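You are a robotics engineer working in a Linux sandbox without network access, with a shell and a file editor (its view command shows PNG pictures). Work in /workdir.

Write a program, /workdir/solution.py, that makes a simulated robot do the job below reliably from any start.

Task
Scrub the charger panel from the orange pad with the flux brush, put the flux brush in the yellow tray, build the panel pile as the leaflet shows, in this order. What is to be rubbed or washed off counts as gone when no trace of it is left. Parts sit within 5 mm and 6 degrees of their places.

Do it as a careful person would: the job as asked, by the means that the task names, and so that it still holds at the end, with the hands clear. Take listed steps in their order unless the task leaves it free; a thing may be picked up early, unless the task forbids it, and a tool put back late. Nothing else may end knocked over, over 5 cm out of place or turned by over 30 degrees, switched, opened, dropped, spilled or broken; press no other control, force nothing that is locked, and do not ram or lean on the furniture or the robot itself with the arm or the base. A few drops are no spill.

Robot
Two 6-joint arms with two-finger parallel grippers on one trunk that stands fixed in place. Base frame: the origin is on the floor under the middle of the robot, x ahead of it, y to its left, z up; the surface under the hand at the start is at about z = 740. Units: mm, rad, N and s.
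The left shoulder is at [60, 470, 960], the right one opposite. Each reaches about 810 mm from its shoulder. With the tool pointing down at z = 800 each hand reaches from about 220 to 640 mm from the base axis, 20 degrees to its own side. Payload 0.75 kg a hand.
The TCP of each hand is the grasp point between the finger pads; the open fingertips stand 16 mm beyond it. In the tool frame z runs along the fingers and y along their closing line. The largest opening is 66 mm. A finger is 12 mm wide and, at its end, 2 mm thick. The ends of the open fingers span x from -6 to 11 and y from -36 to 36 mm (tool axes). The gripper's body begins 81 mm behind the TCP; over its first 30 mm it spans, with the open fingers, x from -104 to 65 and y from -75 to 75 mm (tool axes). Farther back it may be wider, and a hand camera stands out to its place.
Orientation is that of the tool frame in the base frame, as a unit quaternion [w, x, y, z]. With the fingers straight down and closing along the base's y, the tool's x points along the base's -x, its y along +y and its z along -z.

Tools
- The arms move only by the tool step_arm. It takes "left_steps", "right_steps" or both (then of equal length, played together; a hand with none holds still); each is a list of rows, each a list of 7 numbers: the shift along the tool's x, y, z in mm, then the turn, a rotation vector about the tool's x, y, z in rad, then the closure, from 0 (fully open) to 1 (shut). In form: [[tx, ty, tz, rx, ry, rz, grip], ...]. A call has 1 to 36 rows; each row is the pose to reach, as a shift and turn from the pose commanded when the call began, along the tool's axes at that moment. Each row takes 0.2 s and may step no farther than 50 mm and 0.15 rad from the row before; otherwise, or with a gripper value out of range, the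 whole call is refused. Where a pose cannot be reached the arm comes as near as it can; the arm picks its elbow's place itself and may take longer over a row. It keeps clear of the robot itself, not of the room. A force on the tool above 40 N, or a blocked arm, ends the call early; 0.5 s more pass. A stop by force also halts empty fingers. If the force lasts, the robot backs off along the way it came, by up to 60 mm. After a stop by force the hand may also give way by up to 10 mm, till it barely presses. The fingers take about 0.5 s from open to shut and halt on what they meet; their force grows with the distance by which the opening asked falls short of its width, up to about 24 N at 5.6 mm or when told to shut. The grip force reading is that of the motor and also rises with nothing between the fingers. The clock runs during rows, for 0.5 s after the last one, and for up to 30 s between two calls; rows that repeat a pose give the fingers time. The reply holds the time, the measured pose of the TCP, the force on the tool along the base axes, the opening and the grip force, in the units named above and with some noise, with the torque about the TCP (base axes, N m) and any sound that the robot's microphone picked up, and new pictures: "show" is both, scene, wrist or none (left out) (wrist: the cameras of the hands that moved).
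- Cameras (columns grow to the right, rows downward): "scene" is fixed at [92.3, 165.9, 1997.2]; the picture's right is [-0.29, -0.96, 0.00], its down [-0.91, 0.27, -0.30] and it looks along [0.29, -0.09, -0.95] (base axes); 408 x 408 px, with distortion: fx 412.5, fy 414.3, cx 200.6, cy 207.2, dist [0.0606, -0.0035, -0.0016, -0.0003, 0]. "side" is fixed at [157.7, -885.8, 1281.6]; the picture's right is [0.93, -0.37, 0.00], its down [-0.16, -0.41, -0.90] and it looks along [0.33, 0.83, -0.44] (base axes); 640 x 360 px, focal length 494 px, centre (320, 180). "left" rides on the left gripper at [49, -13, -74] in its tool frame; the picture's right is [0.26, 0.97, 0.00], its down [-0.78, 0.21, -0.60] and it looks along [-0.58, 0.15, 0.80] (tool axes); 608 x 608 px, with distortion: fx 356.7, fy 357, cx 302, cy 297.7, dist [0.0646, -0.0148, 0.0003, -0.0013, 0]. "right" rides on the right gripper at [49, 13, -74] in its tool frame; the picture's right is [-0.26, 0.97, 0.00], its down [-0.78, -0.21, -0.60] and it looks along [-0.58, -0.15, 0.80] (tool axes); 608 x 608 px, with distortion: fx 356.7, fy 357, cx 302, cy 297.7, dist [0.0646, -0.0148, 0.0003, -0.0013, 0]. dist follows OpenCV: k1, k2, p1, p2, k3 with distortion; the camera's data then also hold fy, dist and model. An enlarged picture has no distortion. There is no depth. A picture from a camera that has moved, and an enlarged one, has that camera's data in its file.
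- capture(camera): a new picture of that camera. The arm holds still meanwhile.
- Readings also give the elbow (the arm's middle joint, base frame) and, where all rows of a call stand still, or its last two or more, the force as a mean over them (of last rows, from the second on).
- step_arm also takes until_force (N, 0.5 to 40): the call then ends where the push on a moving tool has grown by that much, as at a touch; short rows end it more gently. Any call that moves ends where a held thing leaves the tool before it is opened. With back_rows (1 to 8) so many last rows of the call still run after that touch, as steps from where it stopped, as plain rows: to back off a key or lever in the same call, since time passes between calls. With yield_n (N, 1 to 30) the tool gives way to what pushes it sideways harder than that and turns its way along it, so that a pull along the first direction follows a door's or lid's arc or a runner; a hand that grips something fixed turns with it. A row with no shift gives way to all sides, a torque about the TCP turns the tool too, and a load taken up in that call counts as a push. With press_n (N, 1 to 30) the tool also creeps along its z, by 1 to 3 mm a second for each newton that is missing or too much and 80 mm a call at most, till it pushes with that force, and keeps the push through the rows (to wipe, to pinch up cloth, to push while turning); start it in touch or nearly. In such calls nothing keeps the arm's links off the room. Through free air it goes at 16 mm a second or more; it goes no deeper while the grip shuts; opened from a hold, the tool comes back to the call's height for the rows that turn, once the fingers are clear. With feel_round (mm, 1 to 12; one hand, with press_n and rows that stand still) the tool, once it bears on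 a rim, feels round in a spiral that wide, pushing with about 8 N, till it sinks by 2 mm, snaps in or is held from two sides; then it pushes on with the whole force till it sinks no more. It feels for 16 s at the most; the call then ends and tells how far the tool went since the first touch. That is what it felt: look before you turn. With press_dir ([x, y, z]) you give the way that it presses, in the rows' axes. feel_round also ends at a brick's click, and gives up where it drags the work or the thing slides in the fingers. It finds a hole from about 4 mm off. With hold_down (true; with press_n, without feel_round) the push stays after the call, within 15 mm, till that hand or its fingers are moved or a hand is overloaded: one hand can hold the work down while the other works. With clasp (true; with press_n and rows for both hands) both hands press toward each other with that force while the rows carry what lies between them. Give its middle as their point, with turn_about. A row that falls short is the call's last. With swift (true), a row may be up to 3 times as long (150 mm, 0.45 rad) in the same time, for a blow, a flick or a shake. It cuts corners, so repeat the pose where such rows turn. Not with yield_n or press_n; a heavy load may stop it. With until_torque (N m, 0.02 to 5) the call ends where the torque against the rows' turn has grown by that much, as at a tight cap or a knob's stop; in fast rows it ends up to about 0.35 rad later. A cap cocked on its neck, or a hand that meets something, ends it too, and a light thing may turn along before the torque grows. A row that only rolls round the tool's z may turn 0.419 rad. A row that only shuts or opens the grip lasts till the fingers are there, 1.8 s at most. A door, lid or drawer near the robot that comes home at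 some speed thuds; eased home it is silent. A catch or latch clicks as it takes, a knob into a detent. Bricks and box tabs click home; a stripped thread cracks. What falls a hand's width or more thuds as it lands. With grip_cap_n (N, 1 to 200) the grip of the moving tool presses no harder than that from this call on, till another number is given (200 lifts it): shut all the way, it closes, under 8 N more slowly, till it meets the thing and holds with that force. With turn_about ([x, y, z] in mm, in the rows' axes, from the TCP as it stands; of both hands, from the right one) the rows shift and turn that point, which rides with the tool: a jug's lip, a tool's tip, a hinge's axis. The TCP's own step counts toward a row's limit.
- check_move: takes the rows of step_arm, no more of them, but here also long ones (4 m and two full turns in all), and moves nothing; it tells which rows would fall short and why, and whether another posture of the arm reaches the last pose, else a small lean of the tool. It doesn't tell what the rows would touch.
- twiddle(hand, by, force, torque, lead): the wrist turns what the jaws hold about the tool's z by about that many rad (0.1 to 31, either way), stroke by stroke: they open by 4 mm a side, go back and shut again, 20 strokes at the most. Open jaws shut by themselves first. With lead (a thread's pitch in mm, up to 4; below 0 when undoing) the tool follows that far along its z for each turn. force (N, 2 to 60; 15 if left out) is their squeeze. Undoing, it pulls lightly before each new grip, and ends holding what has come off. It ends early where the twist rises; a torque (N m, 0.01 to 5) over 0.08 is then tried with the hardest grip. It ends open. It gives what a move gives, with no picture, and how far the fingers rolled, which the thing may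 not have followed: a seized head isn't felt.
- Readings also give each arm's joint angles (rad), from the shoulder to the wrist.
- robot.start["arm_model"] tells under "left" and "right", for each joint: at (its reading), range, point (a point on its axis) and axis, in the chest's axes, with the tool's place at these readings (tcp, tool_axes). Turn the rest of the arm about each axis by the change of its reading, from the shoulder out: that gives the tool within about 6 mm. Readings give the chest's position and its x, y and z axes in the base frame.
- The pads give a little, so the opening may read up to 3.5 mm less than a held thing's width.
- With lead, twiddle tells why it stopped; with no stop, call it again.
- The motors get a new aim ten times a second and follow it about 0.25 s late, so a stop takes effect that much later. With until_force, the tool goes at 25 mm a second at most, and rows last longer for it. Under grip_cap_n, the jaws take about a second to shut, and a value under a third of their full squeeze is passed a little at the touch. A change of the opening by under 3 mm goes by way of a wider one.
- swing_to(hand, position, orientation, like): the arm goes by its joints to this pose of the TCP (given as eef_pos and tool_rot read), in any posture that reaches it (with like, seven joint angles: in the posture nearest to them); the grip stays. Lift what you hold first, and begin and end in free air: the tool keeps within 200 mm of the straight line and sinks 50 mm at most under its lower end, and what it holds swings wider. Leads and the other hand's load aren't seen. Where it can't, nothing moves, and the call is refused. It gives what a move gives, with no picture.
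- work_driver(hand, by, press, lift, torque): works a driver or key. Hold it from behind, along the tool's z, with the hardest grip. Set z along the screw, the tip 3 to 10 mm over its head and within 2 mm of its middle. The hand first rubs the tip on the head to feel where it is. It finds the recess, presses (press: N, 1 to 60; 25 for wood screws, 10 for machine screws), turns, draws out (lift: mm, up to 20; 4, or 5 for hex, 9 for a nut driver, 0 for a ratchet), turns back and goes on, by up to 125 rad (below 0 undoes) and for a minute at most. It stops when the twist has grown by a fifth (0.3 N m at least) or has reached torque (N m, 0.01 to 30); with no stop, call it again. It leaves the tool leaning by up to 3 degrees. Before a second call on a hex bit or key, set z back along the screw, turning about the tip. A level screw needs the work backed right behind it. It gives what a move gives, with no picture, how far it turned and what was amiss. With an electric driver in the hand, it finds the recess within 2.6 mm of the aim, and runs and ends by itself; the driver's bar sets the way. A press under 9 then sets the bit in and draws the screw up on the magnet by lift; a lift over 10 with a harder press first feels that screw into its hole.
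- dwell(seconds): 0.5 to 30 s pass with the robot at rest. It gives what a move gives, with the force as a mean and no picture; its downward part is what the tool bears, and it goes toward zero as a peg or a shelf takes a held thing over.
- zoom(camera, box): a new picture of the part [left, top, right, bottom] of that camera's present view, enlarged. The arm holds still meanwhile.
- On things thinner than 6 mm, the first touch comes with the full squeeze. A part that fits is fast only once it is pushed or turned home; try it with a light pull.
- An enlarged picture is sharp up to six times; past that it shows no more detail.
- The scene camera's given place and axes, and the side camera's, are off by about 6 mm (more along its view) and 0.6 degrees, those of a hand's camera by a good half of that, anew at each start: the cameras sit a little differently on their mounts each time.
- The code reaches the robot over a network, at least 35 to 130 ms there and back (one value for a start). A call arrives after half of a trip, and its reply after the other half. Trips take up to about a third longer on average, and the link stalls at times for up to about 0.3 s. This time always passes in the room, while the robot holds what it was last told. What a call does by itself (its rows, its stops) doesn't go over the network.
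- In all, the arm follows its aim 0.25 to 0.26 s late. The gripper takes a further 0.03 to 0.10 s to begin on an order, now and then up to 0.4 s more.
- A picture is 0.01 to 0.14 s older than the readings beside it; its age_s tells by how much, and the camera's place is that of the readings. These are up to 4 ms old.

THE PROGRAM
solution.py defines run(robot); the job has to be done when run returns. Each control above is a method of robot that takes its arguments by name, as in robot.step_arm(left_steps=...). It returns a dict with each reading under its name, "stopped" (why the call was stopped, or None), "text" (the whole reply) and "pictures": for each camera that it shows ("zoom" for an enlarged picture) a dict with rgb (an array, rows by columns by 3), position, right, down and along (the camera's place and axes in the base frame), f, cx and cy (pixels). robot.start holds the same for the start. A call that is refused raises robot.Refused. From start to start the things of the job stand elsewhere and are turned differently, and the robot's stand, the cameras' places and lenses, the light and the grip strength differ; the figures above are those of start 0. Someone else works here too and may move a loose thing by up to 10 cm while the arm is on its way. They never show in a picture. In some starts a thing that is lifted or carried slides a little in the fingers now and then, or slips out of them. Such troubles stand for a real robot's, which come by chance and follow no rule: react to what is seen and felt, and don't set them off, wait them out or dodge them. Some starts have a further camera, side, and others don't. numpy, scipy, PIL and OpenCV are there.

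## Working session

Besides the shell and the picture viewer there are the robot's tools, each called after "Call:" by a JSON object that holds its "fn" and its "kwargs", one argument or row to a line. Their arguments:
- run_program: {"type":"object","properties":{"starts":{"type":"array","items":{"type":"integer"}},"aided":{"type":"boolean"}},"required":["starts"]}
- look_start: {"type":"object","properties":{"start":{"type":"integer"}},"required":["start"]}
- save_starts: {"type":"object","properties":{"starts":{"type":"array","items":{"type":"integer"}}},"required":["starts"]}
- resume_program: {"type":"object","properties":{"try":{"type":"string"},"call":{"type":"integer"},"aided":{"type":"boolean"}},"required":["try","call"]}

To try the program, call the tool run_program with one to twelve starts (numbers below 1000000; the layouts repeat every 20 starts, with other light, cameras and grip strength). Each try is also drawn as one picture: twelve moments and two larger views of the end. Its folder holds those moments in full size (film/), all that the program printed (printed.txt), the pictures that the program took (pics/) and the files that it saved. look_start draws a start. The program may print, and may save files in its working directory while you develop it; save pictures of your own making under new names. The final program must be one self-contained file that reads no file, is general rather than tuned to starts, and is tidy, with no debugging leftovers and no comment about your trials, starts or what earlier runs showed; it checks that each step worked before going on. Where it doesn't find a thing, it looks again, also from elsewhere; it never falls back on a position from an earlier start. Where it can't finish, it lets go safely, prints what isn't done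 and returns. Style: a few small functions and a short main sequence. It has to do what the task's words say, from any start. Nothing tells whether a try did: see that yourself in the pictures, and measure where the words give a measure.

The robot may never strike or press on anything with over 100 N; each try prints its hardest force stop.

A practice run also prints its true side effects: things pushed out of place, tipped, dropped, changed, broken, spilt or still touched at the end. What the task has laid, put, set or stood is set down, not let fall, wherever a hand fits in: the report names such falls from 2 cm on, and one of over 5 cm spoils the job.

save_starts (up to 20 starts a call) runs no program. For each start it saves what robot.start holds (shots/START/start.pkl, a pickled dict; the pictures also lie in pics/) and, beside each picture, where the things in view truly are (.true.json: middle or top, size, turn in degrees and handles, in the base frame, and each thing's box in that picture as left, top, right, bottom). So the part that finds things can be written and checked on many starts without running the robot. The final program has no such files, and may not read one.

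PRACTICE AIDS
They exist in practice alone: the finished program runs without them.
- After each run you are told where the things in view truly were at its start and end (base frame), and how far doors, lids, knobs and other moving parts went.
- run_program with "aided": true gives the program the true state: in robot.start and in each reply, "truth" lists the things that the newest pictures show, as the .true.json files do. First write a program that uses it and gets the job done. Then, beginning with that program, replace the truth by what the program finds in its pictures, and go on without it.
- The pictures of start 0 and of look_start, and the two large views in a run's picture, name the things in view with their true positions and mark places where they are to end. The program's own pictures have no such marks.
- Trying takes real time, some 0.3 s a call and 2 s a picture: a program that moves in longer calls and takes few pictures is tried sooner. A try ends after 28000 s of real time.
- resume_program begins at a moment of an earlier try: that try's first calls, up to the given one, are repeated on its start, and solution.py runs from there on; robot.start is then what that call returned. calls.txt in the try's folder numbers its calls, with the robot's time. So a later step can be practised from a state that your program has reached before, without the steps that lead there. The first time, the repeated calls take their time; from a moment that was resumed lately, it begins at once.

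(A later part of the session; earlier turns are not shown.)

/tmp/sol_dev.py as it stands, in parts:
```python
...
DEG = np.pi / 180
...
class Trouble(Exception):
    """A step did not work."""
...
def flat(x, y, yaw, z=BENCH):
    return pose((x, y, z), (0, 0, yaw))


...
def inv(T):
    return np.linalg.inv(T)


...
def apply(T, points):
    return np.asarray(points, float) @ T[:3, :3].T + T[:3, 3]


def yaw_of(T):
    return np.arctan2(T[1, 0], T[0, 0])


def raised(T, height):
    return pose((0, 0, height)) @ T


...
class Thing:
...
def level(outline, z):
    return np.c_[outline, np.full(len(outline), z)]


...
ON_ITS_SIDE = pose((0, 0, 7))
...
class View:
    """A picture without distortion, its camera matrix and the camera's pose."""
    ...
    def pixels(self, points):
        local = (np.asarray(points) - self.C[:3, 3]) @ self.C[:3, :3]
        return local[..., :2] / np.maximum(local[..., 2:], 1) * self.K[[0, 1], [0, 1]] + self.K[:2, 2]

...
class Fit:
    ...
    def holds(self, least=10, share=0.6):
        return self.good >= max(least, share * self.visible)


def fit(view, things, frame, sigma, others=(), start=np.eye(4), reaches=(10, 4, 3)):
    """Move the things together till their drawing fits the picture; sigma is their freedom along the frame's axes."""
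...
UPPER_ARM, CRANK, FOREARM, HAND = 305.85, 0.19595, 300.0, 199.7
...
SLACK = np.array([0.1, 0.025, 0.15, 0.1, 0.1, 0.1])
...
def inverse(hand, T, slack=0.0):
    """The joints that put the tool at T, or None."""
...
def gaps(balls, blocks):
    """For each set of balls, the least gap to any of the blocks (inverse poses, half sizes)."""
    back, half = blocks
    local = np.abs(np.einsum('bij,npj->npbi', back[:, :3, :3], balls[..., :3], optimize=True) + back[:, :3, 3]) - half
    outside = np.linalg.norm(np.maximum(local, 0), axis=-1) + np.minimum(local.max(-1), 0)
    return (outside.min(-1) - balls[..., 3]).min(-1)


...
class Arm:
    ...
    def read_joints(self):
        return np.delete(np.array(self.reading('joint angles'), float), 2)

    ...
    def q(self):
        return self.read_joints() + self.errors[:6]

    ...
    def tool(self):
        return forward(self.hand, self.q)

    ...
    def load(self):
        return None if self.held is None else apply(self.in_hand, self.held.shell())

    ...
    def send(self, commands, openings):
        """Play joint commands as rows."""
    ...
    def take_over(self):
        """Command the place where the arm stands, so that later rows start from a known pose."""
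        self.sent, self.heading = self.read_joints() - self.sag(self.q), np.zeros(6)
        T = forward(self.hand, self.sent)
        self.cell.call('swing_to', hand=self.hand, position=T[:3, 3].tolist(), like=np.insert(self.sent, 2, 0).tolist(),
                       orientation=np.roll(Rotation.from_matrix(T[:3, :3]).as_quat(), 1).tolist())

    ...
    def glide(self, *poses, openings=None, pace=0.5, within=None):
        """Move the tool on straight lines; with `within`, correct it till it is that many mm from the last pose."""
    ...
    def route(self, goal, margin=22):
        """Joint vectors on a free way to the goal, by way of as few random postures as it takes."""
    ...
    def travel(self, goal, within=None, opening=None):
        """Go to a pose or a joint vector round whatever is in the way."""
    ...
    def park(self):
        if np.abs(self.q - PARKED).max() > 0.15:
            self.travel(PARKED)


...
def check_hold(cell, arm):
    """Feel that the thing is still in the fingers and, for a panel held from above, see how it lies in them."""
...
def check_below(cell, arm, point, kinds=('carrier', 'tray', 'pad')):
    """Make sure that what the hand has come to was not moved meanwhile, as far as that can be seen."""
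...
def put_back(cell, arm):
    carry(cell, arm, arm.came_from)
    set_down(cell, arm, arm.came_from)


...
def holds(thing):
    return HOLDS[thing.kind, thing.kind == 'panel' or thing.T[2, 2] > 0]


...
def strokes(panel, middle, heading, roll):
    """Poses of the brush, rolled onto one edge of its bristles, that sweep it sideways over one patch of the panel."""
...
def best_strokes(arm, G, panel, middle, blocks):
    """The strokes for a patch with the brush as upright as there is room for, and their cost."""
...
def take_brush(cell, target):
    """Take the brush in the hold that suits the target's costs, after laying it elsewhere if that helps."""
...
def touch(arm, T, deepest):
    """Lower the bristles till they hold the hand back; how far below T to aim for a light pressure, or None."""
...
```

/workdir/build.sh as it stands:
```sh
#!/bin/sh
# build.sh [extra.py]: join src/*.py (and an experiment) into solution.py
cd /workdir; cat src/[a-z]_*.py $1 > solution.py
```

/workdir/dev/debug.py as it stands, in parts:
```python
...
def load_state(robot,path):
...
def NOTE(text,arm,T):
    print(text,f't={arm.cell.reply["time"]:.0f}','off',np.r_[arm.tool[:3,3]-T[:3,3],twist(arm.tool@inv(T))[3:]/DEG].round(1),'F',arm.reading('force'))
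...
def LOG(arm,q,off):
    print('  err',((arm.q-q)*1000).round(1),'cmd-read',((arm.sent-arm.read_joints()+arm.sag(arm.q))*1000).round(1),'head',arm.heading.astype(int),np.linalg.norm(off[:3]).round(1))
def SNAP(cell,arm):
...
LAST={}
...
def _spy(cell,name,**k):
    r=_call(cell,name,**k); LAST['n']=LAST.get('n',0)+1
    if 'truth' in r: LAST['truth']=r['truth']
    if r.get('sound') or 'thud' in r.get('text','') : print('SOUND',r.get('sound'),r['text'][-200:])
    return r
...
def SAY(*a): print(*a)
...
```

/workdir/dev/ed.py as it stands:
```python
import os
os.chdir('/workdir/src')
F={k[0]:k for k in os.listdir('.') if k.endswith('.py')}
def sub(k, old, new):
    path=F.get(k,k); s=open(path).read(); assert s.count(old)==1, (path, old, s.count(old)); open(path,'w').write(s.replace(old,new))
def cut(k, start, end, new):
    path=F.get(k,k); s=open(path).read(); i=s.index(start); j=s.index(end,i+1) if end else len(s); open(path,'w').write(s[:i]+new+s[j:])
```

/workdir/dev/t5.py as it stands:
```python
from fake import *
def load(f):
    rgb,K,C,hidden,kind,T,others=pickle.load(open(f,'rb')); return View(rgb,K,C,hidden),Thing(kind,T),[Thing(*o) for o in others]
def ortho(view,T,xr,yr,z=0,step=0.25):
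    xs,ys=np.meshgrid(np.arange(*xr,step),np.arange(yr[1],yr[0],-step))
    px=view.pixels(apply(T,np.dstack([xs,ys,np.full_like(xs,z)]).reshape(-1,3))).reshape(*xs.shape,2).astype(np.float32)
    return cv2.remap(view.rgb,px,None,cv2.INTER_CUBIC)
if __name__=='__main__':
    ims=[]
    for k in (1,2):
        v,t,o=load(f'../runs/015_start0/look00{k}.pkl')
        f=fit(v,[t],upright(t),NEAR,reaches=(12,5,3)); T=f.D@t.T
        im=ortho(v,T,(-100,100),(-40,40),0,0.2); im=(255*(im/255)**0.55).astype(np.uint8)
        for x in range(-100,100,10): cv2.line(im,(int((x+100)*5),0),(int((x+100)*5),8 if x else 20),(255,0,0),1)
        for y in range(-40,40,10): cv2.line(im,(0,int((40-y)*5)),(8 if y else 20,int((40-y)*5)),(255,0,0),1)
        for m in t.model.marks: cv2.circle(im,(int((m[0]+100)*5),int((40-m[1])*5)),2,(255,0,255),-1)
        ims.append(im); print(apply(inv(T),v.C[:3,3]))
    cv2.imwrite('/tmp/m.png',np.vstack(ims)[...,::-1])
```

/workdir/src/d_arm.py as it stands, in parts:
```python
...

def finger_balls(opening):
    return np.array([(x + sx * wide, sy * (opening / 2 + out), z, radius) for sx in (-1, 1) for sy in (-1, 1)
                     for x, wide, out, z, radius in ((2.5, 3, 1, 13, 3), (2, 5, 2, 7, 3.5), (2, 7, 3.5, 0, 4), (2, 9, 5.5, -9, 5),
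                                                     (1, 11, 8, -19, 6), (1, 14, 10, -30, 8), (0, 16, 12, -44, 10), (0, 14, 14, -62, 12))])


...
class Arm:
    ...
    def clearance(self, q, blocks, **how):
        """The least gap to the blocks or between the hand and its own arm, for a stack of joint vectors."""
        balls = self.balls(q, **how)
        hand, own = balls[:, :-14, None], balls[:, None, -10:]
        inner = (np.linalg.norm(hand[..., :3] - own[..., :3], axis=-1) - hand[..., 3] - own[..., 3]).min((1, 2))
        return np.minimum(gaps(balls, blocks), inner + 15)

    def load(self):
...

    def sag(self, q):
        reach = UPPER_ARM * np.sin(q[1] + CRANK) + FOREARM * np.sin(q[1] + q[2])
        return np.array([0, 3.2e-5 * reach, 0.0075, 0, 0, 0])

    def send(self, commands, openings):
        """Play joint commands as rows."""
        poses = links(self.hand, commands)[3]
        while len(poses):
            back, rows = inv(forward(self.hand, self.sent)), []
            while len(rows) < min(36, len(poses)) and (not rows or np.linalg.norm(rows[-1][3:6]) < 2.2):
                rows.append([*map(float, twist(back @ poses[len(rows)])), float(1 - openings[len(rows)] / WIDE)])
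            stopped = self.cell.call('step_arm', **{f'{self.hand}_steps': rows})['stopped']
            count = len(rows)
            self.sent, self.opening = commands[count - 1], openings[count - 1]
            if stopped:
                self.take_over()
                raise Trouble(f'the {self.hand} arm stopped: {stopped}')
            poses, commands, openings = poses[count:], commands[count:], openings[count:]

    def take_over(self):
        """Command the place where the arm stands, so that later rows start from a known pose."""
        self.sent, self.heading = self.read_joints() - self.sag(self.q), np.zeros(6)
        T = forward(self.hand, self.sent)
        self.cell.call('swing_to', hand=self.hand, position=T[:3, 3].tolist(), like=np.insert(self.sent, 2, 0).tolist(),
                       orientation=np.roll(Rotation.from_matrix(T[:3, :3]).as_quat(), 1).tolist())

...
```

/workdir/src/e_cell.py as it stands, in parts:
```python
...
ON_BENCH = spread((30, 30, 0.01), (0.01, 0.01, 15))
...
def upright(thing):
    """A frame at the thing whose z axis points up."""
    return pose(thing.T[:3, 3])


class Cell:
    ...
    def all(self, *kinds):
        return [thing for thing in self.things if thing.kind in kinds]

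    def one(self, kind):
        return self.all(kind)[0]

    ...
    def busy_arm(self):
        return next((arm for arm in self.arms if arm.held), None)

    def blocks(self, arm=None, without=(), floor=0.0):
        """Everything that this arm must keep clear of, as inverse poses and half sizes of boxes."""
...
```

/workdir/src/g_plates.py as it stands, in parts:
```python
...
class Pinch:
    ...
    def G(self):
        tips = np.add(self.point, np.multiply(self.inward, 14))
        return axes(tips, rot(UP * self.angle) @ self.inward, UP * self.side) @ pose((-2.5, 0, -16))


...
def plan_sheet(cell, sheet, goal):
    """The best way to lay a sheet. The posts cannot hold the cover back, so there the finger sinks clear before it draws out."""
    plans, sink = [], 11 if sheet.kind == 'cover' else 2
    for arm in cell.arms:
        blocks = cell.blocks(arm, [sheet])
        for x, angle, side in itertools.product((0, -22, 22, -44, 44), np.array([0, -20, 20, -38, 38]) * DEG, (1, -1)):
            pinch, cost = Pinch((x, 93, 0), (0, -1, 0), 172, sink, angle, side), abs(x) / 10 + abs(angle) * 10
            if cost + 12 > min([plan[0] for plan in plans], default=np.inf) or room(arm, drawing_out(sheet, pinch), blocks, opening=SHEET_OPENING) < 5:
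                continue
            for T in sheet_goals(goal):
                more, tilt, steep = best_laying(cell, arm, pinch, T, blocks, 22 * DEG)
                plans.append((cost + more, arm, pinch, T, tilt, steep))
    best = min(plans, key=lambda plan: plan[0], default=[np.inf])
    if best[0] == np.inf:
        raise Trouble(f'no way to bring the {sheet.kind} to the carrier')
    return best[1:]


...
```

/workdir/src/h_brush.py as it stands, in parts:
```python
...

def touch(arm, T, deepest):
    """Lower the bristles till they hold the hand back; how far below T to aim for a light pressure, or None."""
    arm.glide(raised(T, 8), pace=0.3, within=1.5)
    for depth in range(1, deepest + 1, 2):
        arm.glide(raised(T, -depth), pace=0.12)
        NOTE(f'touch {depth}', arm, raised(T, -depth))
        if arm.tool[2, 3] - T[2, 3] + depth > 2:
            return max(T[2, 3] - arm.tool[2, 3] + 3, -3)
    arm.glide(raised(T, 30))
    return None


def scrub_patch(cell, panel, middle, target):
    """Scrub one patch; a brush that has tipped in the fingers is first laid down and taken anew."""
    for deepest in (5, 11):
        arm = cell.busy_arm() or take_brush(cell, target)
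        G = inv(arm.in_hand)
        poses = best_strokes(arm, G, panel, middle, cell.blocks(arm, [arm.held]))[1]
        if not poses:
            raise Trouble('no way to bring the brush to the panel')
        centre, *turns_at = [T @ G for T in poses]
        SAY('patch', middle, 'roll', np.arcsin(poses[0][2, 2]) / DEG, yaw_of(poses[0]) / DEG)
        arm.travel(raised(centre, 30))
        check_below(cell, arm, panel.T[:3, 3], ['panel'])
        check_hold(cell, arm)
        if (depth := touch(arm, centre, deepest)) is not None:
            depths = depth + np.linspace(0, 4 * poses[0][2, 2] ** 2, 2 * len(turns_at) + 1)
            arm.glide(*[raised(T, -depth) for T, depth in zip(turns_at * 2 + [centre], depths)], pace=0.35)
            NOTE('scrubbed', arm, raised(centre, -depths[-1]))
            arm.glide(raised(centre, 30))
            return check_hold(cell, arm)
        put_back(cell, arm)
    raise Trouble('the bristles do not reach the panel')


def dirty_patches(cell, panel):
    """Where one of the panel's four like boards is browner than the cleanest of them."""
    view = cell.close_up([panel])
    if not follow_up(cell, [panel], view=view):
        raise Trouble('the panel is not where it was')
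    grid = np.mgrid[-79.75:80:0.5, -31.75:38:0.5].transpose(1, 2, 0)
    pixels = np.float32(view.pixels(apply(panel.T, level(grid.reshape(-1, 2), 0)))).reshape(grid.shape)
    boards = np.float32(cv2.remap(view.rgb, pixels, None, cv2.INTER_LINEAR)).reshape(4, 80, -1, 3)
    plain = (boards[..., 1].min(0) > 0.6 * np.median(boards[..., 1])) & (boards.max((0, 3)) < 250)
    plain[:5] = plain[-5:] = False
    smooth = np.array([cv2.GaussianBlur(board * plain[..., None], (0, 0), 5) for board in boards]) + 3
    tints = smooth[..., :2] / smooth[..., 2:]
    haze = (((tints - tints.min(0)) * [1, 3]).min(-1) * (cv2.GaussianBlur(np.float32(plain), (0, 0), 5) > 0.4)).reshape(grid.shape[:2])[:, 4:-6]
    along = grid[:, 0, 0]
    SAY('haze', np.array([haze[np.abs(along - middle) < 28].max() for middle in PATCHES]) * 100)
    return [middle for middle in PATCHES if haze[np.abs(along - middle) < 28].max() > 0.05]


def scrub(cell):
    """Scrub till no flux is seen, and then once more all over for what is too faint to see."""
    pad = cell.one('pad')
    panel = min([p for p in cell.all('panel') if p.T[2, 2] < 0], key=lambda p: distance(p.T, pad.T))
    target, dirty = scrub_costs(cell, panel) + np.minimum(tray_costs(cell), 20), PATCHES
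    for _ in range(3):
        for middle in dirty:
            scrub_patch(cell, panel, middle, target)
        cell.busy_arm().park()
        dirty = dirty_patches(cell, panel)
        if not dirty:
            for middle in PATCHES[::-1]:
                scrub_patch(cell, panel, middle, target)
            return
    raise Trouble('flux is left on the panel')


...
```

View /tmp/m.png

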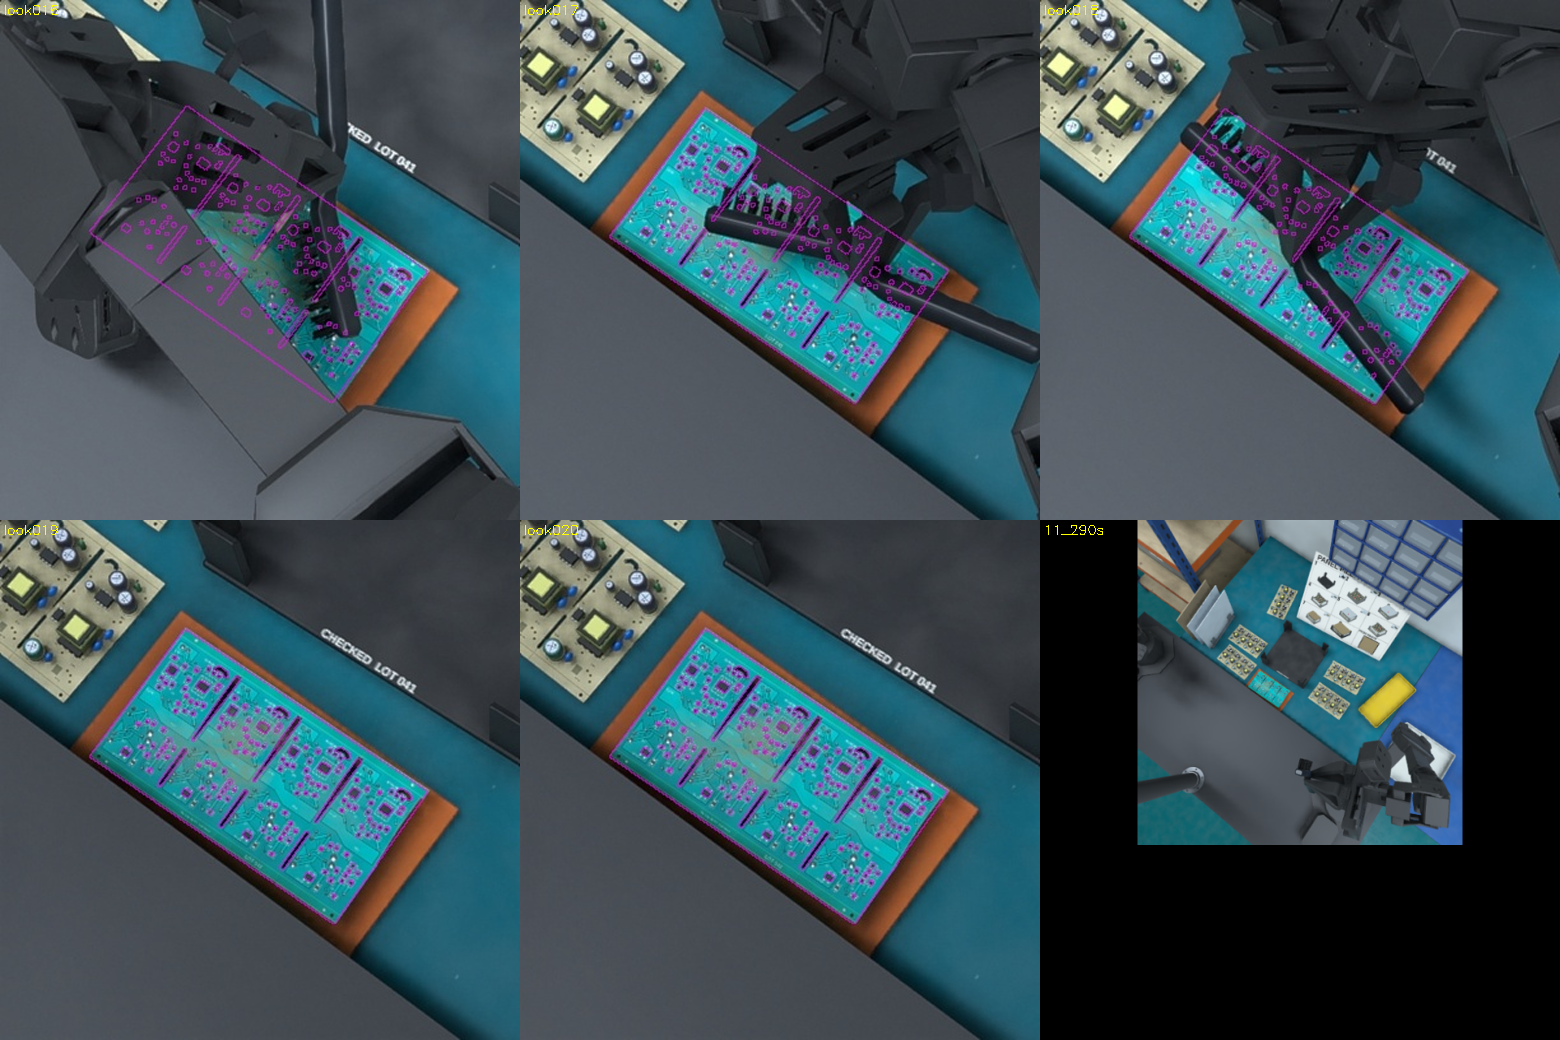

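View /workdir/runs/029_start24/film.png

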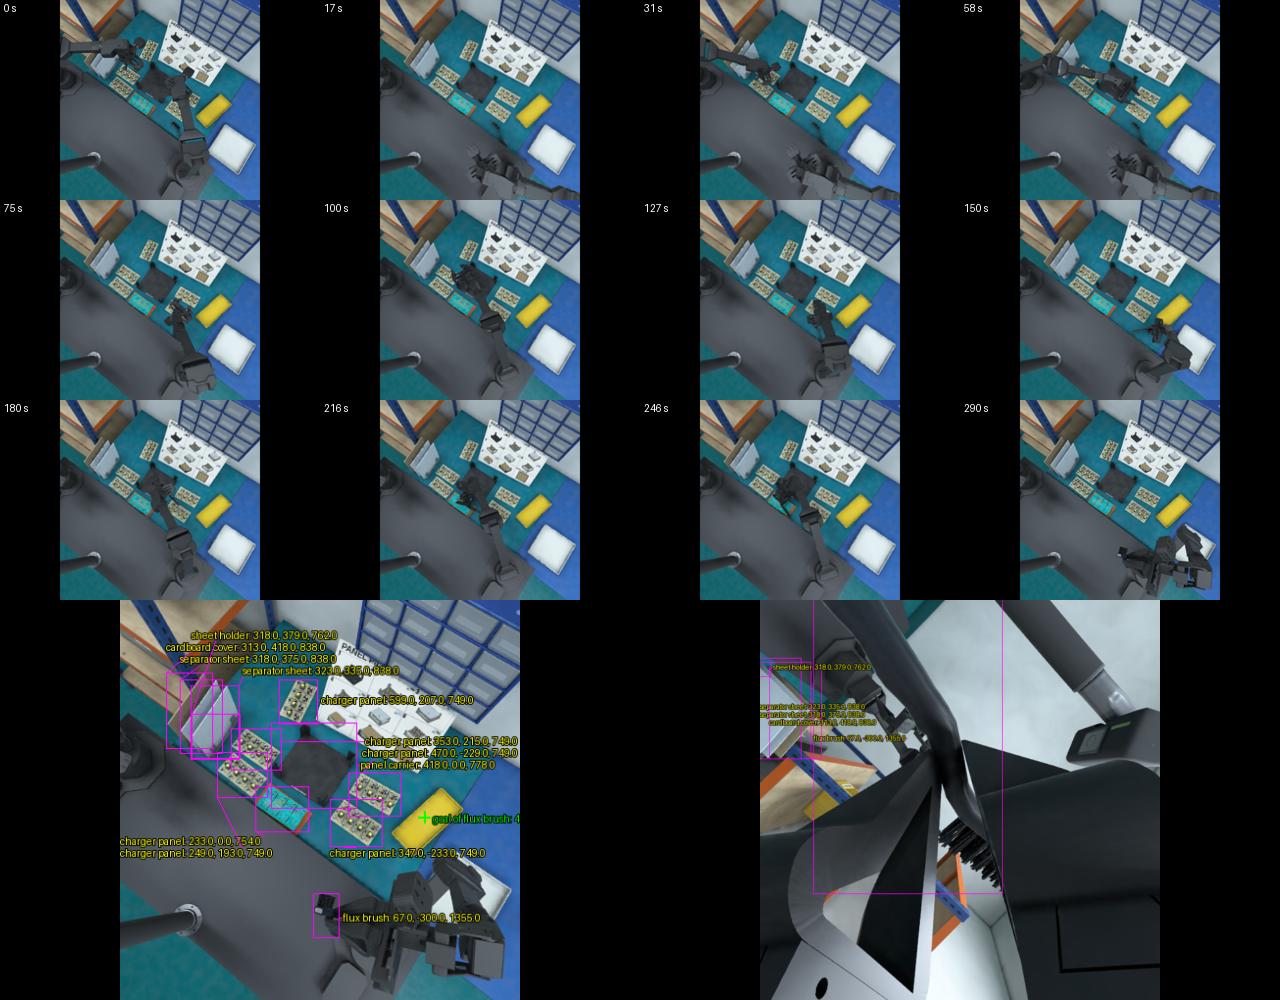

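```bash
cd /workdir/dev && cat world.py && cat > t17.py <<'EOF'
from fake import *
class R:
    start={}
c=load_state(R(),'/workdir/runs/029_start24/state1.pkl')
arm=c.arms[1]; print('q',arm.q,'err',arm.errors)
panel=[p for p in c.all('panel') if p.T[2,2]<0][0]; brush=c.one('brush')
brush.T=flat(270,-360,-30*DEG)@ON_ITS_SIDE
for h in holds(brush):
    if abs(h.cost-1.745)>0.01: continue
    arm.held=brush; arm.in_hand=inv(h.G); arm.opening=0
    cost,poses=best_strokes(arm,h.G,panel,-41,c.blocks(arm,[brush]))
    if not poses: continue
    print(cost,yaw_of(poses[0])/DEG)
    for hd in (130,):
        T=raised(strokes(panel,-41,hd*DEG,-np.sign(h.G[2,2])*48*DEG)[0]@h.G,30)
        g=inverse('right',T,SLACK); print('goal',g)
        if g is None: continue
        p=arm.route(g)
        reach=UPPER_ARM*np.sin(p[:,1]+CRANK)+FOREARM*np.sin(p[:,1]+p[:,2])
        print(np.c_[p,reach][::8])
EOF
python t17.py; cd ../runs/029_start24; ls pics | tail -5; python -c "
import json,glob
for f in sorted(glob.glob('pics/*.json'))[-2:]: print(f,open(f).read()[:600])"
```

```text
import sys, json, glob
sys.path.insert(0,'/workdir/dev')
from fake import *
class Still:
    class Refused(Exception): pass
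    def __init__(s,n):
        s.start=pickle.load(open(f'/workdir/shots/{n}/start.pkl','rb'))
def set_q(cell,arm,q):
    cell.reply[f'{arm.hand}_joint angles']=np.insert(q-arm.errors[:6],2,0); arm.sent=q
def world(n):
    r=Still(n); cell=Cell(r); cell.reply=dict(r.start)
    for a in cell.arms: set_q(cell,a,PARKED)
    seen=[]
    for f in glob.glob(f'/workdir/shots/{n}/pics/*.true.json'):
        for t in json.load(open(f))['things']:
            if 'centre' in t and not any(u['name']==t['name'] and u['centre']==t['centre'] for u in seen): seen.append(t)
    def T(t,z=BENCH): return flat(*t['centre'][:2],t['yaw']*DEG,z)
    for t in seen:
        nm=t['name']
        if nm=='charger panel': cell.things.append(Thing('panel',T(t) if t['tilt']<90 else T(t)@raised(PARTS_DOWN,PAD)))
        if nm=='panel carrier': cell.things.append(Thing('carrier',T(t)))
        if nm=='flux brush': cell.things.append(Thing('brush',T(t)@ON_ITS_SIDE))
        if nm=='yellow tray': cell.things.append(Thing('tray',T(t)))
        if nm=='orange pad': cell.things.append(Thing('pad',T(t)))
        if nm=='leaflet': cell.things.append(Thing('leaflet',T(t)@LEANING))
        if nm=='cardboard cover': cell.things+=place(RACK,flat(*t['centre'][:2],(t['yaw']-90)*DEG)@pose((40,0,0)))
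    if not cell.all('pad'):
        p=[t for t in cell.all('panel') if t.T[2,2]<0][0]; cell.things.append(Thing('pad',flat(*p.T[:2,3],yaw_of(p.T))))
    middle=np.mean([t.T[:2,3] for t in cell.all('panel','carrier')],axis=0)
    if not cell.all('tray'): cell.things.append(Thing('tray',flat(middle[0]+60,middle[1]-470,-90*DEG)))
    if not cell.all('leaflet'): cell.things.append(Thing('leaflet',flat(middle[0]+275,middle[1]-60,-90*DEG)@LEANING))
    left = cell.one('holder').T[1, 3] + 150
    cell.furniture = [((middle[0], left, 0), (2000, 2000, 2000)), ((middle[0] + 290, -2000, 1050), (2000, 2000, 2000))]
    cell.area = cv2.convexHull(np.float32(np.vstack([apply(t.T, t.shell())[:, :2] for t in cell.but(cell.all('leaflet'))])))
    return cell
if __name__=='__main__':
    for n in range(20):
        c=world(n)
        print(n,' '.join(f"{t.kind[:2]}{'v' if t.kind=='panel' and t.T[2,2]<0 else ''}({t.T[0,3]:.0f},{t.T[1,3]:.0f},{yaw_of(t.T)/DEG:.0f})" for k in ('carrier','panel','brush','holder') for t in c.all(k)))
q [ 1.85 -0.81  2.25 -0.    1.6   0.6 ] err [ 0.02  0.01 -0.   -0.08  0.01  0.05  2.52  1.76  3.28 -0.    0.    0.  ]
75.69171276387578 -130.0
goal [ 0.95  0.84  1.19  0.29  1.7  -0.72]
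[[  1.84  -0.8    2.24   0.     1.6    0.59 122.85]
 [  1.78  -0.73   2.16   0.01   1.61   0.48 141.67]
 [  1.72  -0.66   2.08   0.02   1.62   0.37 161.34]
 [  1.66  -0.58   2.     0.02   1.63   0.26 181.74]
 [  1.6   -0.51   1.93   0.03   1.64   0.15 202.76]
 [  1.54  -0.43   1.85   0.04   1.65   0.05 224.29]
 [  1.48  -0.36   1.77   0.04   1.66  -0.06 246.2 ]
 [  1.42  -0.29   1.69   0.05   1.67  -0.17 268.38]
 [  1.36  -0.21   1.61   0.06   1.69  -0.28 290.71]
 [  1.3   -0.14   1.54   0.07   1.7   -0.39 313.06]
 [  1.24  -0.06   1.46   0.07   1.71  -0.5  335.3 ]
 [  1.17   0.01   1.38   0.08   1.72  -0.61 357.33]
 [  1.13   0.12   1.33   0.1    1.72  -0.67 392.12]
 [  1.09   0.26   1.3    0.14   1.72  -0.68 435.32]
 [  1.06   0.41   1.27   0.18   1.71  -0.69 471.67]
 [  1.02   0.55   1.24   0.22   1.71  -0.7  500.4 ]
 [  0.99   0.7    1.21   0.25   1.7   -0.71 520.88]
 [  0.95   0.84   1.19   0.29   1.7   -0.72 532.6 ]]
80.8814068438791 -140.0
goal [0.94 0.83 1.21 0.29 1.69 2.41]
[[  1.85  -0.8    2.24   0.     1.6    0.62 122.77]
 [  1.78  -0.73   2.16   0.01   1.61   0.76 140.92]
 [  1.72  -0.66   2.09   0.01   1.62   0.9  159.86]
 [  1.66  -0.59   2.02   0.02   1.63   1.04 179.48]
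 [  1.6   -0.52   1.94   0.03   1.64   1.18 199.7 ]
 [  1.54  -0.45   1.87   0.04   1.65   1.32 220.41]
 [  1.48  -0.38   1.79   0.04   1.66   1.45 241.49]
 [  1.42  -0.31   1.72   0.05   1.67   1.59 262.85]
 [  1.36  -0.23   1.64   0.06   1.68   1.73 284.38]
 [  1.3   -0.16   1.57   0.06   1.69   1.87 305.96]
 [  1.24  -0.09   1.49   0.07   1.7    2.01 327.49]
 [  1.18  -0.02   1.42   0.08   1.71   2.15 348.85]
 [  1.13   0.07   1.36   0.09   1.71   2.26 376.52]
 [  1.1    0.21   1.33   0.13   1.71   2.29 420.25]
 [  1.06   0.35   1.3    0.16   1.71   2.32 457.72]
 [  1.03   0.49   1.27   0.2    1.7    2.35 488.2 ]
 [  0.99   0.63   1.25   0.24   1.7    2.37 511.04]
 [  0.96   0.77   1.22   0.27   1.69   2.4  525.72]]
124_zoom.png
137_zoom.json
137_zoom.png
139_zoom.json
139_zoom.png
pics/137_zoom.json {"position": [86.6, -260.5, 1908.6], "right": [0.5906, -0.807, 0.0], "down": [-0.7845, -0.5742, -0.2345], "along": [0.1892, 0.1385, -0.9721], "f": 1739.7, "cx": 380.8, "cy": 175.1, "age_s": 0.109}
pics/139_zoom.json {"position": [86.6, -260.5, 1908.6], "right": [0.5906, -0.807, 0.0], "down": [-0.7845, -0.5742, -0.2345], "along": [0.1892, 0.1385, -0.9721], "f": 1739.7, "cx": 380.8, "cy": 175.1, "age_s": 0.114}
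```

```bash
cd /workdir/dev && cat t14.py; python - <<'EOF'
import pickle,cv2,numpy as np
from fake import *
ims=[]
T=pickle.load(open('/workdir/runs/029_start24/look019.pkl','rb'))[5]
for k in (3,19):
    rgb,K,C,h,kind,_,o=pickle.load(open(f'/workdir/runs/029_start24/look{k:03d}.pkl','rb'))
    v=View(rgb,K,C,h); th=Thing('panel',T); th.T=fit(v,[th],upright(th),ON_BENCH,reaches=(24,10,4,3)).D@T
    g=np.mgrid[-45:45:0.2,-85:85:0.2].transpose(1,2,0)[...,::-1]
    px=np.float32(v.pixels(apply(th.T,level(g.reshape(-1,2),0)))).reshape(g.shape)
    ims.append(cv2.remap(rgb,px,None,cv2.INTER_CUBIC))
cv2.imwrite('/tmp/m.png',np.vstack(ims)[...,::-1])
EOF
```

```text
from t5 import *
def haze_of(view,T):
    grid = np.mgrid[-79.75:80:0.5, -31.75:38:0.5].transpose(1, 2, 0)
    pixels = np.float32(view.pixels(apply(T, level(grid.reshape(-1, 2), 0)))).reshape(grid.shape)
    boards = np.float32(cv2.remap(view.rgb, pixels, None, cv2.INTER_LINEAR)).reshape(4, 80, -1, 3)
    plain = (boards[..., 1].min(0) > 0.6 * np.median(boards[..., 1])) & (boards.max((0, 3)) < 250)
    plain[:5] = plain[-5:] = False
    smooth = np.array([cv2.GaussianBlur(board * plain[..., None], (0, 0), 5) for board in boards]) + 3
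    tints = smooth[..., :2] / smooth[..., 2:]
    return ((tints - tints.min(0)) * [1, 3]).min(-1).reshape(grid.shape[:2])
if __name__=='__main__':
    rows=[]
    for f in sys.argv[1:]:
        v,t,o=load(f); r=fit(v,[t],upright(t),ON_BENCH,reaches=(8,4,3)); T=r.D@t.T
        h=haze_of(v,T); print(f,r.good,r.visible,h.max().round(3),np.array(np.unravel_index(h.argmax(),h.shape))/2-[80,32])
        im=ortho(v,T,(-80,80),(-43,43),0,0.3); hh=np.zeros((172,320),np.uint8); hh[10:150]=np.clip(h.T[::-1]*2000,0,255)
        rows.append(np.hstack([im,np.dstack([cv2.resize(hh,im.shape[1::-1])]*3)]))
    cv2.imwrite('/tmp/m.png',np.vstack(rows)[...,::-1])
```

View /tmp/m.png

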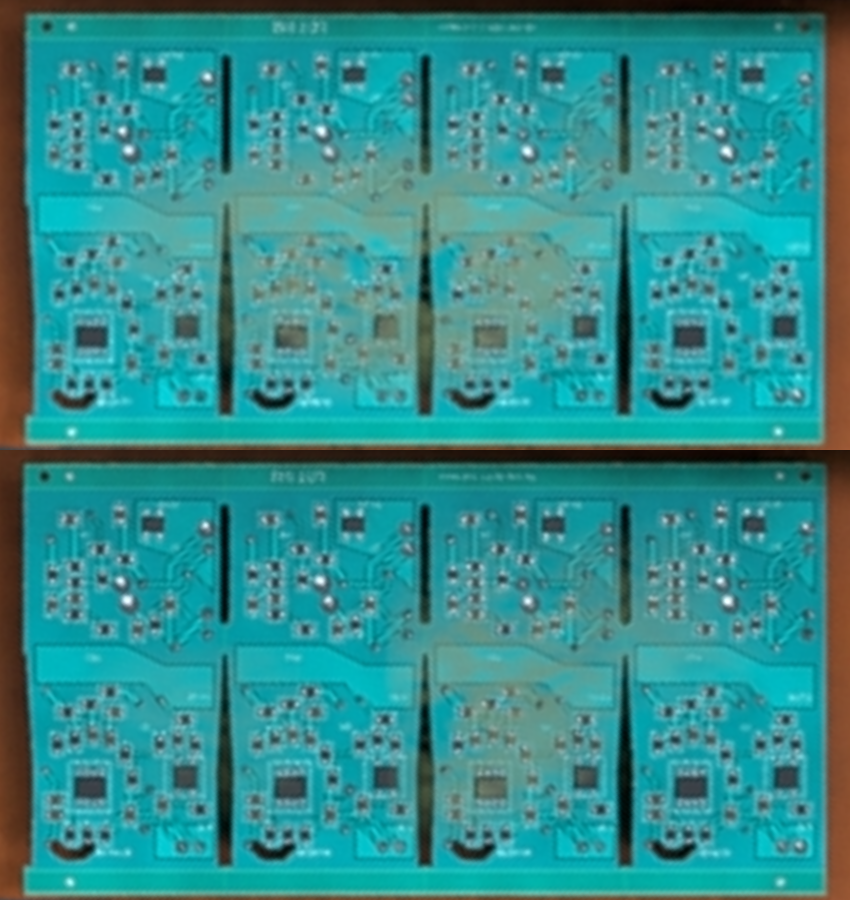

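```bash
cd /workdir && grep -h "^touch\|^patch\|^scrubbed" runs/022_start0/printed.txt runs/024_start2/printed.txt | sed 's/  */ /g' | cut -c1-100; cat > solution.py <<'EOF'
def run(robot):
    print({k:v for k,v in robot.start.items() if k not in ('pictures','arm_model','truth')})
EOF
```

```text
patch -41 [73.8 6.46 8.57]
touch 1 t=154 off [-0.1 0.6 1.6 0.3 -0.8 0.3] F [-4.6, -6.0, 8.1]
touch 3 t=155 off [ 0.8 1.1 4.3 0.4 -0.9 0.2] F [-5.5, -5.5, 7.8]
scrubbed t=166 off [ 1.3 -0. 2.6 0.3 -0.5 -0.2] F [-4.9, -7.8, 7.7]
patch 0 [73.8 6.46 8.57]
touch 1 t=174 off [-0.1 0.8 1.7 0.4 -0.4 0.2] F [-3.9, -5.1, 7.0]
touch 3 t=175 off [ 1.4 2.5 4.8 0.7 -0.6 0.1] F [-5.1, -7.8, 8.6]
scrubbed t=186 off [ 2.2 -0.2 2.4 0.4 -0.5 0.1] F [-5.2, -7.3, 6.4]
patch 41 [73.8 6.46 8.57]
touch 1 t=191 off [-0.3 1.1 2.2 0.3 -0.5 0.3] F [-6.4, -9.4, 6.5]
scrubbed t=203 off [ 2.7 0.1 3.3 0.6 -0.5 -0.3] F [-4.4, -9.3, 7.1]
patch -41 [73.8 6.46 8.57]
touch 1 t=219 off [ 0.5 0.7 2. 0.1 -0.6 0.5] F [-6.3, -5.2, 8.2]
touch 3 t=220 off [ 0.5 2. 4.4 0.6 -0.8 0.3] F [-3.4, -2.7, 8.9]
scrubbed t=231 off [ 2.9 0.4 2.7 0.2 -0.4 -0.1] F [-5.6, -7.5, 7.3]
patch 0 [73.8 6.46 8.57]
touch 1 t=236 off [ 0.5 0.6 1.7 -0.1 -0.5 0.3] F [-5.7, -6.5, 6.8]
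touch 3 t=238 off [ 1. 0.5 3.4 0.3 -0.5 0.3] F [0.7, -0.4, 7.4]
scrubbed t=249 off [ 2. 0.1 3.8 0.3 -0.5 0.3] F [-6.5, -9.0, 8.1]
patch 41 [73.8 6.46 8.57]
touch 1 t=254 off [-0.2 -0. 1.2 0.1 -0.4 -0. ] F [-5.3, -8.9, 6.6]
touch 3 t=255 off [ 0.1 1.7 4.4 0.5 -0.5 0.2] F [-6.4, -7.4, 7.4]
scrubbed t=267 off [ 1.4 0.5 2.6 0.4 -0.5 0.2] F [-5.5, -9.1, 6.5]
patch -41 roll 24.00000000000001 70.0
touch 1 t=171 off [ 0.4 1.1 2.9 0.7 -0.5 0.3] F [-3.5, -5.5, 5.5]
scrubbed t=185 off [ 1.2 2.1 2.7 0.5 -0.4 0.1] F [9.6, 8.5, -5.5]
patch 0 roll 24.00000000000001 70.0
touch 1 t=191 off [ 2.4 2.1 2.5 0.6 -0.6 -0.1] F [-0.6, -1.8, 4.3]
scrubbed t=205 off [ 2.8 1.2 2.4 0.7 -0.4 -0.1] F [9.0, 9.6, -4.3]
patch 41 roll 24.00000000000001 70.0
touch 1 t=210 off [-0.3 0.9 1.4 0.6 -0.2 0.3] F [-7.7, -9.8, 6.4]
touch 3 t=211 off [ 1. 1.7 3.1 0.7 -0.5 0. ] F [-2.6, -5.1, 5.2]
scrubbed t=225 off [ 2.4 1.3 3.4 0.4 -0.3 -0.3] F [9.5, 10.9, -5.2]
patch 41 roll 24.00000000000001 70.0
touch 1 t=237 off [ 0.5 0.9 1. 0.4 -0.3 0.3] F [-6.5, -9.6, 5.9]
touch 3 t=238 off [ 0.8 1.7 3.3 0.7 -0.1 -0.1] F [2.3, 1.6, 5.9]
scrubbed t=252 off [ 2.9 1. 2.9 0.6 -0.2 -0. ] F [8.5, 10.3, -4.2]
patch 0 roll 24.00000000000001 70.0
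touch 1 t=261 off [ 0.7 1. 1.6 0.4 -0.5 0.1] F [-6.8, -8.5, 4.8]
touch 3 t=262 off [ 1.7 1.2 3. 0.4 -0.3 -0.2] F [-8.1, -8.3, 5.0]
scrubbed t=276 off [ 2.2 1.3 3.4 0.6 -0.7 -0.1] F [8.7, 8.8, -5.9]
patch -41 roll 24.00000000000001 70.0
touch 1 t=282 off [ 0.5 0.1 1.7 0. -0.3 0.2] F [-6.3, -8.0, 4.7]
touch 3 t=283 off [ 1.3 1.1 2.1 0.3 -0.5 0.2] F [-5.3, -6.8, 6.4]
scrubbed t=296 off [ 3.1 2.9 3.6 0.7 -0.6 0. ] F [9.1, 9.2, -5.9]
```

Call:
{"fn": "resume_program", "kwargs": {
  "try": "029_start24",
  "call": 110
}}

```text
start 24: the program ran to its end; ended at 273 s after 0 calls; force stops 0; side effects: pile brush is still touched; picture: runs/030_start24/film.png
truly, at the start (base frame, mm): flux brush middle [226.0, -330.0, 747.0], turned 79.0 degrees; charger panel middle [233.0, 0.0, 754.0], turned 92.0 degrees; yellow tray top [492.0, -427.0, 744.0], turned -102.0 degrees; panel carrier middle [418.0, 0.0, 778.0], turned -87.0 degrees; charger panel middle [347.0, -233.0, 749.0], turned -90.0 degrees; charger panel middle [470.0, -229.0, 749.0], turned -85.0 degrees; separator sheet middle [323.0, 335.0, 838.0], turned 7.0 degrees; charger panel middle [249.0, 193.0, 749.0], turned -92.0 degrees; charger panel middle [353.0, 215.0, 749.0], turned -89.0 degrees; separator sheet middle [318.0, 375.0, 838.0], turned 7.0 degrees; charger panel middle [599.0, 207.0, 749.0], turned -168.0 degrees; cardboard cover middle [313.0, 418.0, 838.0], turned 7.0 degrees; orange pad middle [233.0, 0.0, 742.0], turned -90.0 degrees; leaflet middle [694.0, -91.0, 873.0], turned -84.0 degrees; yellow tray middle [492.0, -427.0, 750.0], turned -102.0 degrees; bottom third small parts cabinet drawer middle [765.0, -199.0, 1079.0], slid to 0.0 (shut 0.0, open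 125.0)
truly, at the end (base frame, mm): flux brush middle [-43.0, -307.0, 1372.0], turned 139.0 degrees; charger panel middle [233.0, 0.0, 754.0], turned 92.0 degrees; yellow tray top [492.0, -427.0, 744.0], turned -102.0 degrees; panel carrier middle [418.0, 0.0, 778.0], turned -87.0 degrees; charger panel middle [347.0, -233.0, 749.0], turned -90.0 degrees; charger panel middle [470.0, -229.0, 749.0], turned -85.0 degrees; separator sheet middle [323.0, 335.0, 838.0], turned 7.0 degrees; charger panel middle [249.0, 193.0, 749.0], turned -92.0 degrees; charger panel middle [353.0, 215.0, 749.0], turned -89.0 degrees; separator sheet middle [318.0, 375.0, 838.0], turned 7.0 degrees; charger panel middle [599.0, 207.0, 749.0], turned -168.0 degrees; cardboard cover middle [313.0, 418.0, 838.0], turned 7.0 degrees; sheet holder middle [318.0, 379.0, 762.0], turned -83.0 degrees
truly, parts that move: bottom third small parts cabinet drawer slides from 0 (shut) to 125 (open) mm: 0 at the start, 0 to 0 on the way, 0 at the end; bottom left small parts cabinet drawer slides from 0 (shut) to 125 (open) mm: 0 at the start, 0 to 0 on the way, 0 at the end; third left small parts cabinet drawer slides from 0 (shut) to 125 (open) mm: 0 at the start, 0 to 0 on the way, 0 at the end; bottom right small parts cabinet drawer slides from 0 (shut) to 125 (open) mm: 0 at the start, 0 to 0 on the way, 0 at the end
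{'stopped': None, 'text': "time: 273.4\nleft_eef_pos: [25.6, 339.8, 1047.9]\nleft_tool_rot: [0.019, 0.577, 0.816, -0.036]\nleft_force: [-0.4, 0.5, 0.1]\nleft_wrist_torque: [0.02, -0.03, 0.0]\nleft_grip_width: 65.9\nleft_grip_force: 0.1\nleft_joint angles: [1.848, -0.82, 0.0, 2.26, -0.012, 1.62, 0.618]\nleft_elbow: [106.0, 641.4, 1205.6]\nright_eef_pos: [-51.2, -322.5, 1395.1]\nright_tool_rot: [-0.13, 0.641, -0.528, -0.541]\nright_force: [0.4, 0.3, -2.0]\nright_wrist_torque: [0.15, 0.07, -0.23]\nright_grip_width: 10.9\nright_grip_force: 20.0\nright_joint angles: [1.203, -0.756, 0.0, 1.328, 0.904, 1.627, -0.026]\nright_elbow: [2.3, -622.9, 1220.2]\nright hand out of reach, approached as far as the arm can: row 1 (row 1: the arm can't take that pose from this posture; short by 35.0 mm and 0.105 rad)\nright joints allow a turn about the tool's z of: [3.142, -3.84]\nchest position: [0.2, -0.0, 960.0]\nchest axes: [[1.0, 0.0, 0.0], [0.0, 1.0, 0.0], [0.0, 0.0, 1.0]]", 'time': 273.4, 'left_eef_pos': [25.6, 339.8, 1047.9], 'left_tool_rot': [0.019, 0.577, 0.816, -0.036], 'left_force': [-0.4, 0.5, 0.1], 'left_wrist_torque': [0.02, -0.03, 0.0], 'left_grip_width': 65.9, 'left_grip_force': 0.1, 'left_joint angles': [1.848, -0.82, 0.0, 2.26, -0.012, 1.62, 0.618], 'left_elbow': [106.0, 641.4, 1205.6], 'right_eef_pos': [-51.2, -322.5, 1395.1], 'right_tool_rot': [-0.13, 0.641, -0.528, -0.541], 'right_force': [0.4, 0.3, -2.0], 'right_wrist_torque': [0.15, 0.07, -0.23], 'right_grip_width': 10.9, 'right_grip_force': 20.0, 'right_joint angles': [1.203, -0.756, 0.0, 1.328, 0.904, 1.627, -0.026], 'right_elbow': [2.3, -622.9, 1220.2], 'right hand out of reach, approached as far as the arm can': "row 1 (row 1: the arm can't take that pose from this posture; short by 35.0 mm and 0.105 rad)", "right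 joints allow a turn about the tool's z of": [3.142, -3.84], 'chest position': [0.2, -0.0, 960.0], 'chest axes': [[1.0, 0.0, 0.0], [0.0, 1.0, 0.0], [0.0, 0.0, 1.0]]}
```

```bash
cd /workdir/dev && python - <<'EOF'
from ed import *
sub('d','''        """The least gap to the blocks or between the hand and its own arm, for a stack of joint vectors."""
''','''        """The least gap to the blocks, of the hand to its own arm and of the wrist to the shoulder's axis, for a stack of joint vectors."""
''')
sub('d','''        return np.minimum(gaps(balls, blocks), inner + 15)
''','''        return np.min([gaps(balls, blocks), inner + 15, outreach(np.atleast_2d(q).T) - 65], axis=0)
''')
sub('d','''def finger_balls(opening):''','''def outreach(q):
    """How far the wrist is out from the shoulder's axis."""
    return UPPER_ARM * np.sin(q[1] + CRANK) + FOREARM * np.sin(q[1] + q[2])


def sag(q):
    """How far each joint hangs behind its command under the arm's weight."""
    return np.array([0, 3.2e-5 * outreach(q), 0.0075, 0, 0, 0])


def finger_balls(opening):''')
cut('d','    def sag(self, q):','    def send(','')
s=open(F['d']).read().replace('self.sag(','sag('); open(F['d'],'w').write(s)
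sub('d','''            if stopped:
                self.take_over()
                raise Trouble(f'the {self.hand} arm stopped: {stopped}')
''','''            if stopped or np.abs(self.read_joints() - self.sent).max() > 0.13:
                self.take_over()
                raise Trouble(f'the {self.hand} arm stopped: {stopped or "it fell short"}')
''')
cut('h','def touch(','def dirty_patches','''def touch(arm, T, deepest):
    """Lower the bristles till they hold the hand back; how far below T to aim for a light pressure, or None."""
    arm.glide(raised(T, 8), pace=0.3, within=1.5)
    for depth in range(1, deepest + 1, 2):
        arm.glide(raised(T, -depth), pace=0.12)
        NOTE(f'touch {depth}', arm, raised(T, -depth))
        if arm.tool[2, 3] - T[2, 3] + depth > 2.7:
            return max(T[2, 3] - arm.tool[2, 3] + 3, -1)
    arm.glide(raised(T, 30))
    return None


def scrub_patch(cell, panel, middle, target):
    """Scrub one patch. A brush that has tipped in the fingers, as it does when rolled far, is laid down and taken anew."""
    for _ in range(2):
        deepest = 5 if cell.busy_arm() else 11
        arm = cell.busy_arm() or take_brush(cell, target)
        G = inv(arm.in_hand)
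        poses = best_strokes(arm, G, panel, middle, cell.blocks(arm, [arm.held]))[1]
        if not poses:
            raise Trouble('no way to bring the brush to the panel')
        (centre, *turns_at), rolled = [T @ G for T in poses], abs(poses[0][2, 2])
        SAY('patch', middle, 'roll', np.arcsin(poses[0][2, 2]) / DEG, yaw_of(poses[0]) / DEG)
        arm.travel(raised(centre, 30))
        check_below(cell, arm, panel.T[:3, 3], ['panel'])
        check_hold(cell, arm)
        if (depth := touch(arm, centre, deepest)) is not None:
            depths = depth + np.linspace(0, 6 * rolled ** 2, 2 * len(turns_at) + 1)
            arm.glide(*[raised(T, -depth) for T, depth in zip(turns_at * 2 + [centre], depths)], pace=0.35)
            NOTE('scrubbed', arm, raised(centre, -depths[-1]))
            arm.glide(raised(centre, 30))
            return put_back(cell, arm) if rolled > np.sin(36 * DEG) else check_hold(cell, arm)
        put_back(cell, arm)
    raise Trouble('the bristles do not reach the panel')


''')
sub('h','''        cell.busy_arm().park()
''','''        for arm in cell.arms:
            arm.park()
''')
sub('/workdir/dev/debug.py','''    if 'truth' in r: LAST''','''    if 'time' in r and name!='zoom':
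        h='left' if 'left_steps' in k or k.get('hand',k.get('camera'))=='left' else 'right'
        extra=[l for l in r.get('text','').split('\\n') if not l.startswith(('left_','right_','time','chest','left joints','right joints'))]
        open('log.txt','a').write(f"{r['time']} {name} {h} n={len(k.get(h+'_steps',[]))} pos={r[h+'_eef_pos']} q={r[h+'_joint angles']} F={r[h+'_force']} w={r[h+'_grip_width']} {extra}\\n")
    if 'truth' in r: LAST''')
s=open('/workdir/dev/debug.py').read().replace('arm.sag(','sag('); open('/workdir/dev/debug.py','w').write(s)
EOF
cd /workdir/dev && BRUSH=1 python t10.py 4 19 && cd .. && ./build.sh dev/debug.py
```

```text
4 R2hop(570,-270,-90) brushR2[(77,130),(77,120),(52,100)] [22s] 22s
19 R0hop(270,-300,-60) brushR5[(20,70),(36,70),(61,130)] [18s] 18s
```

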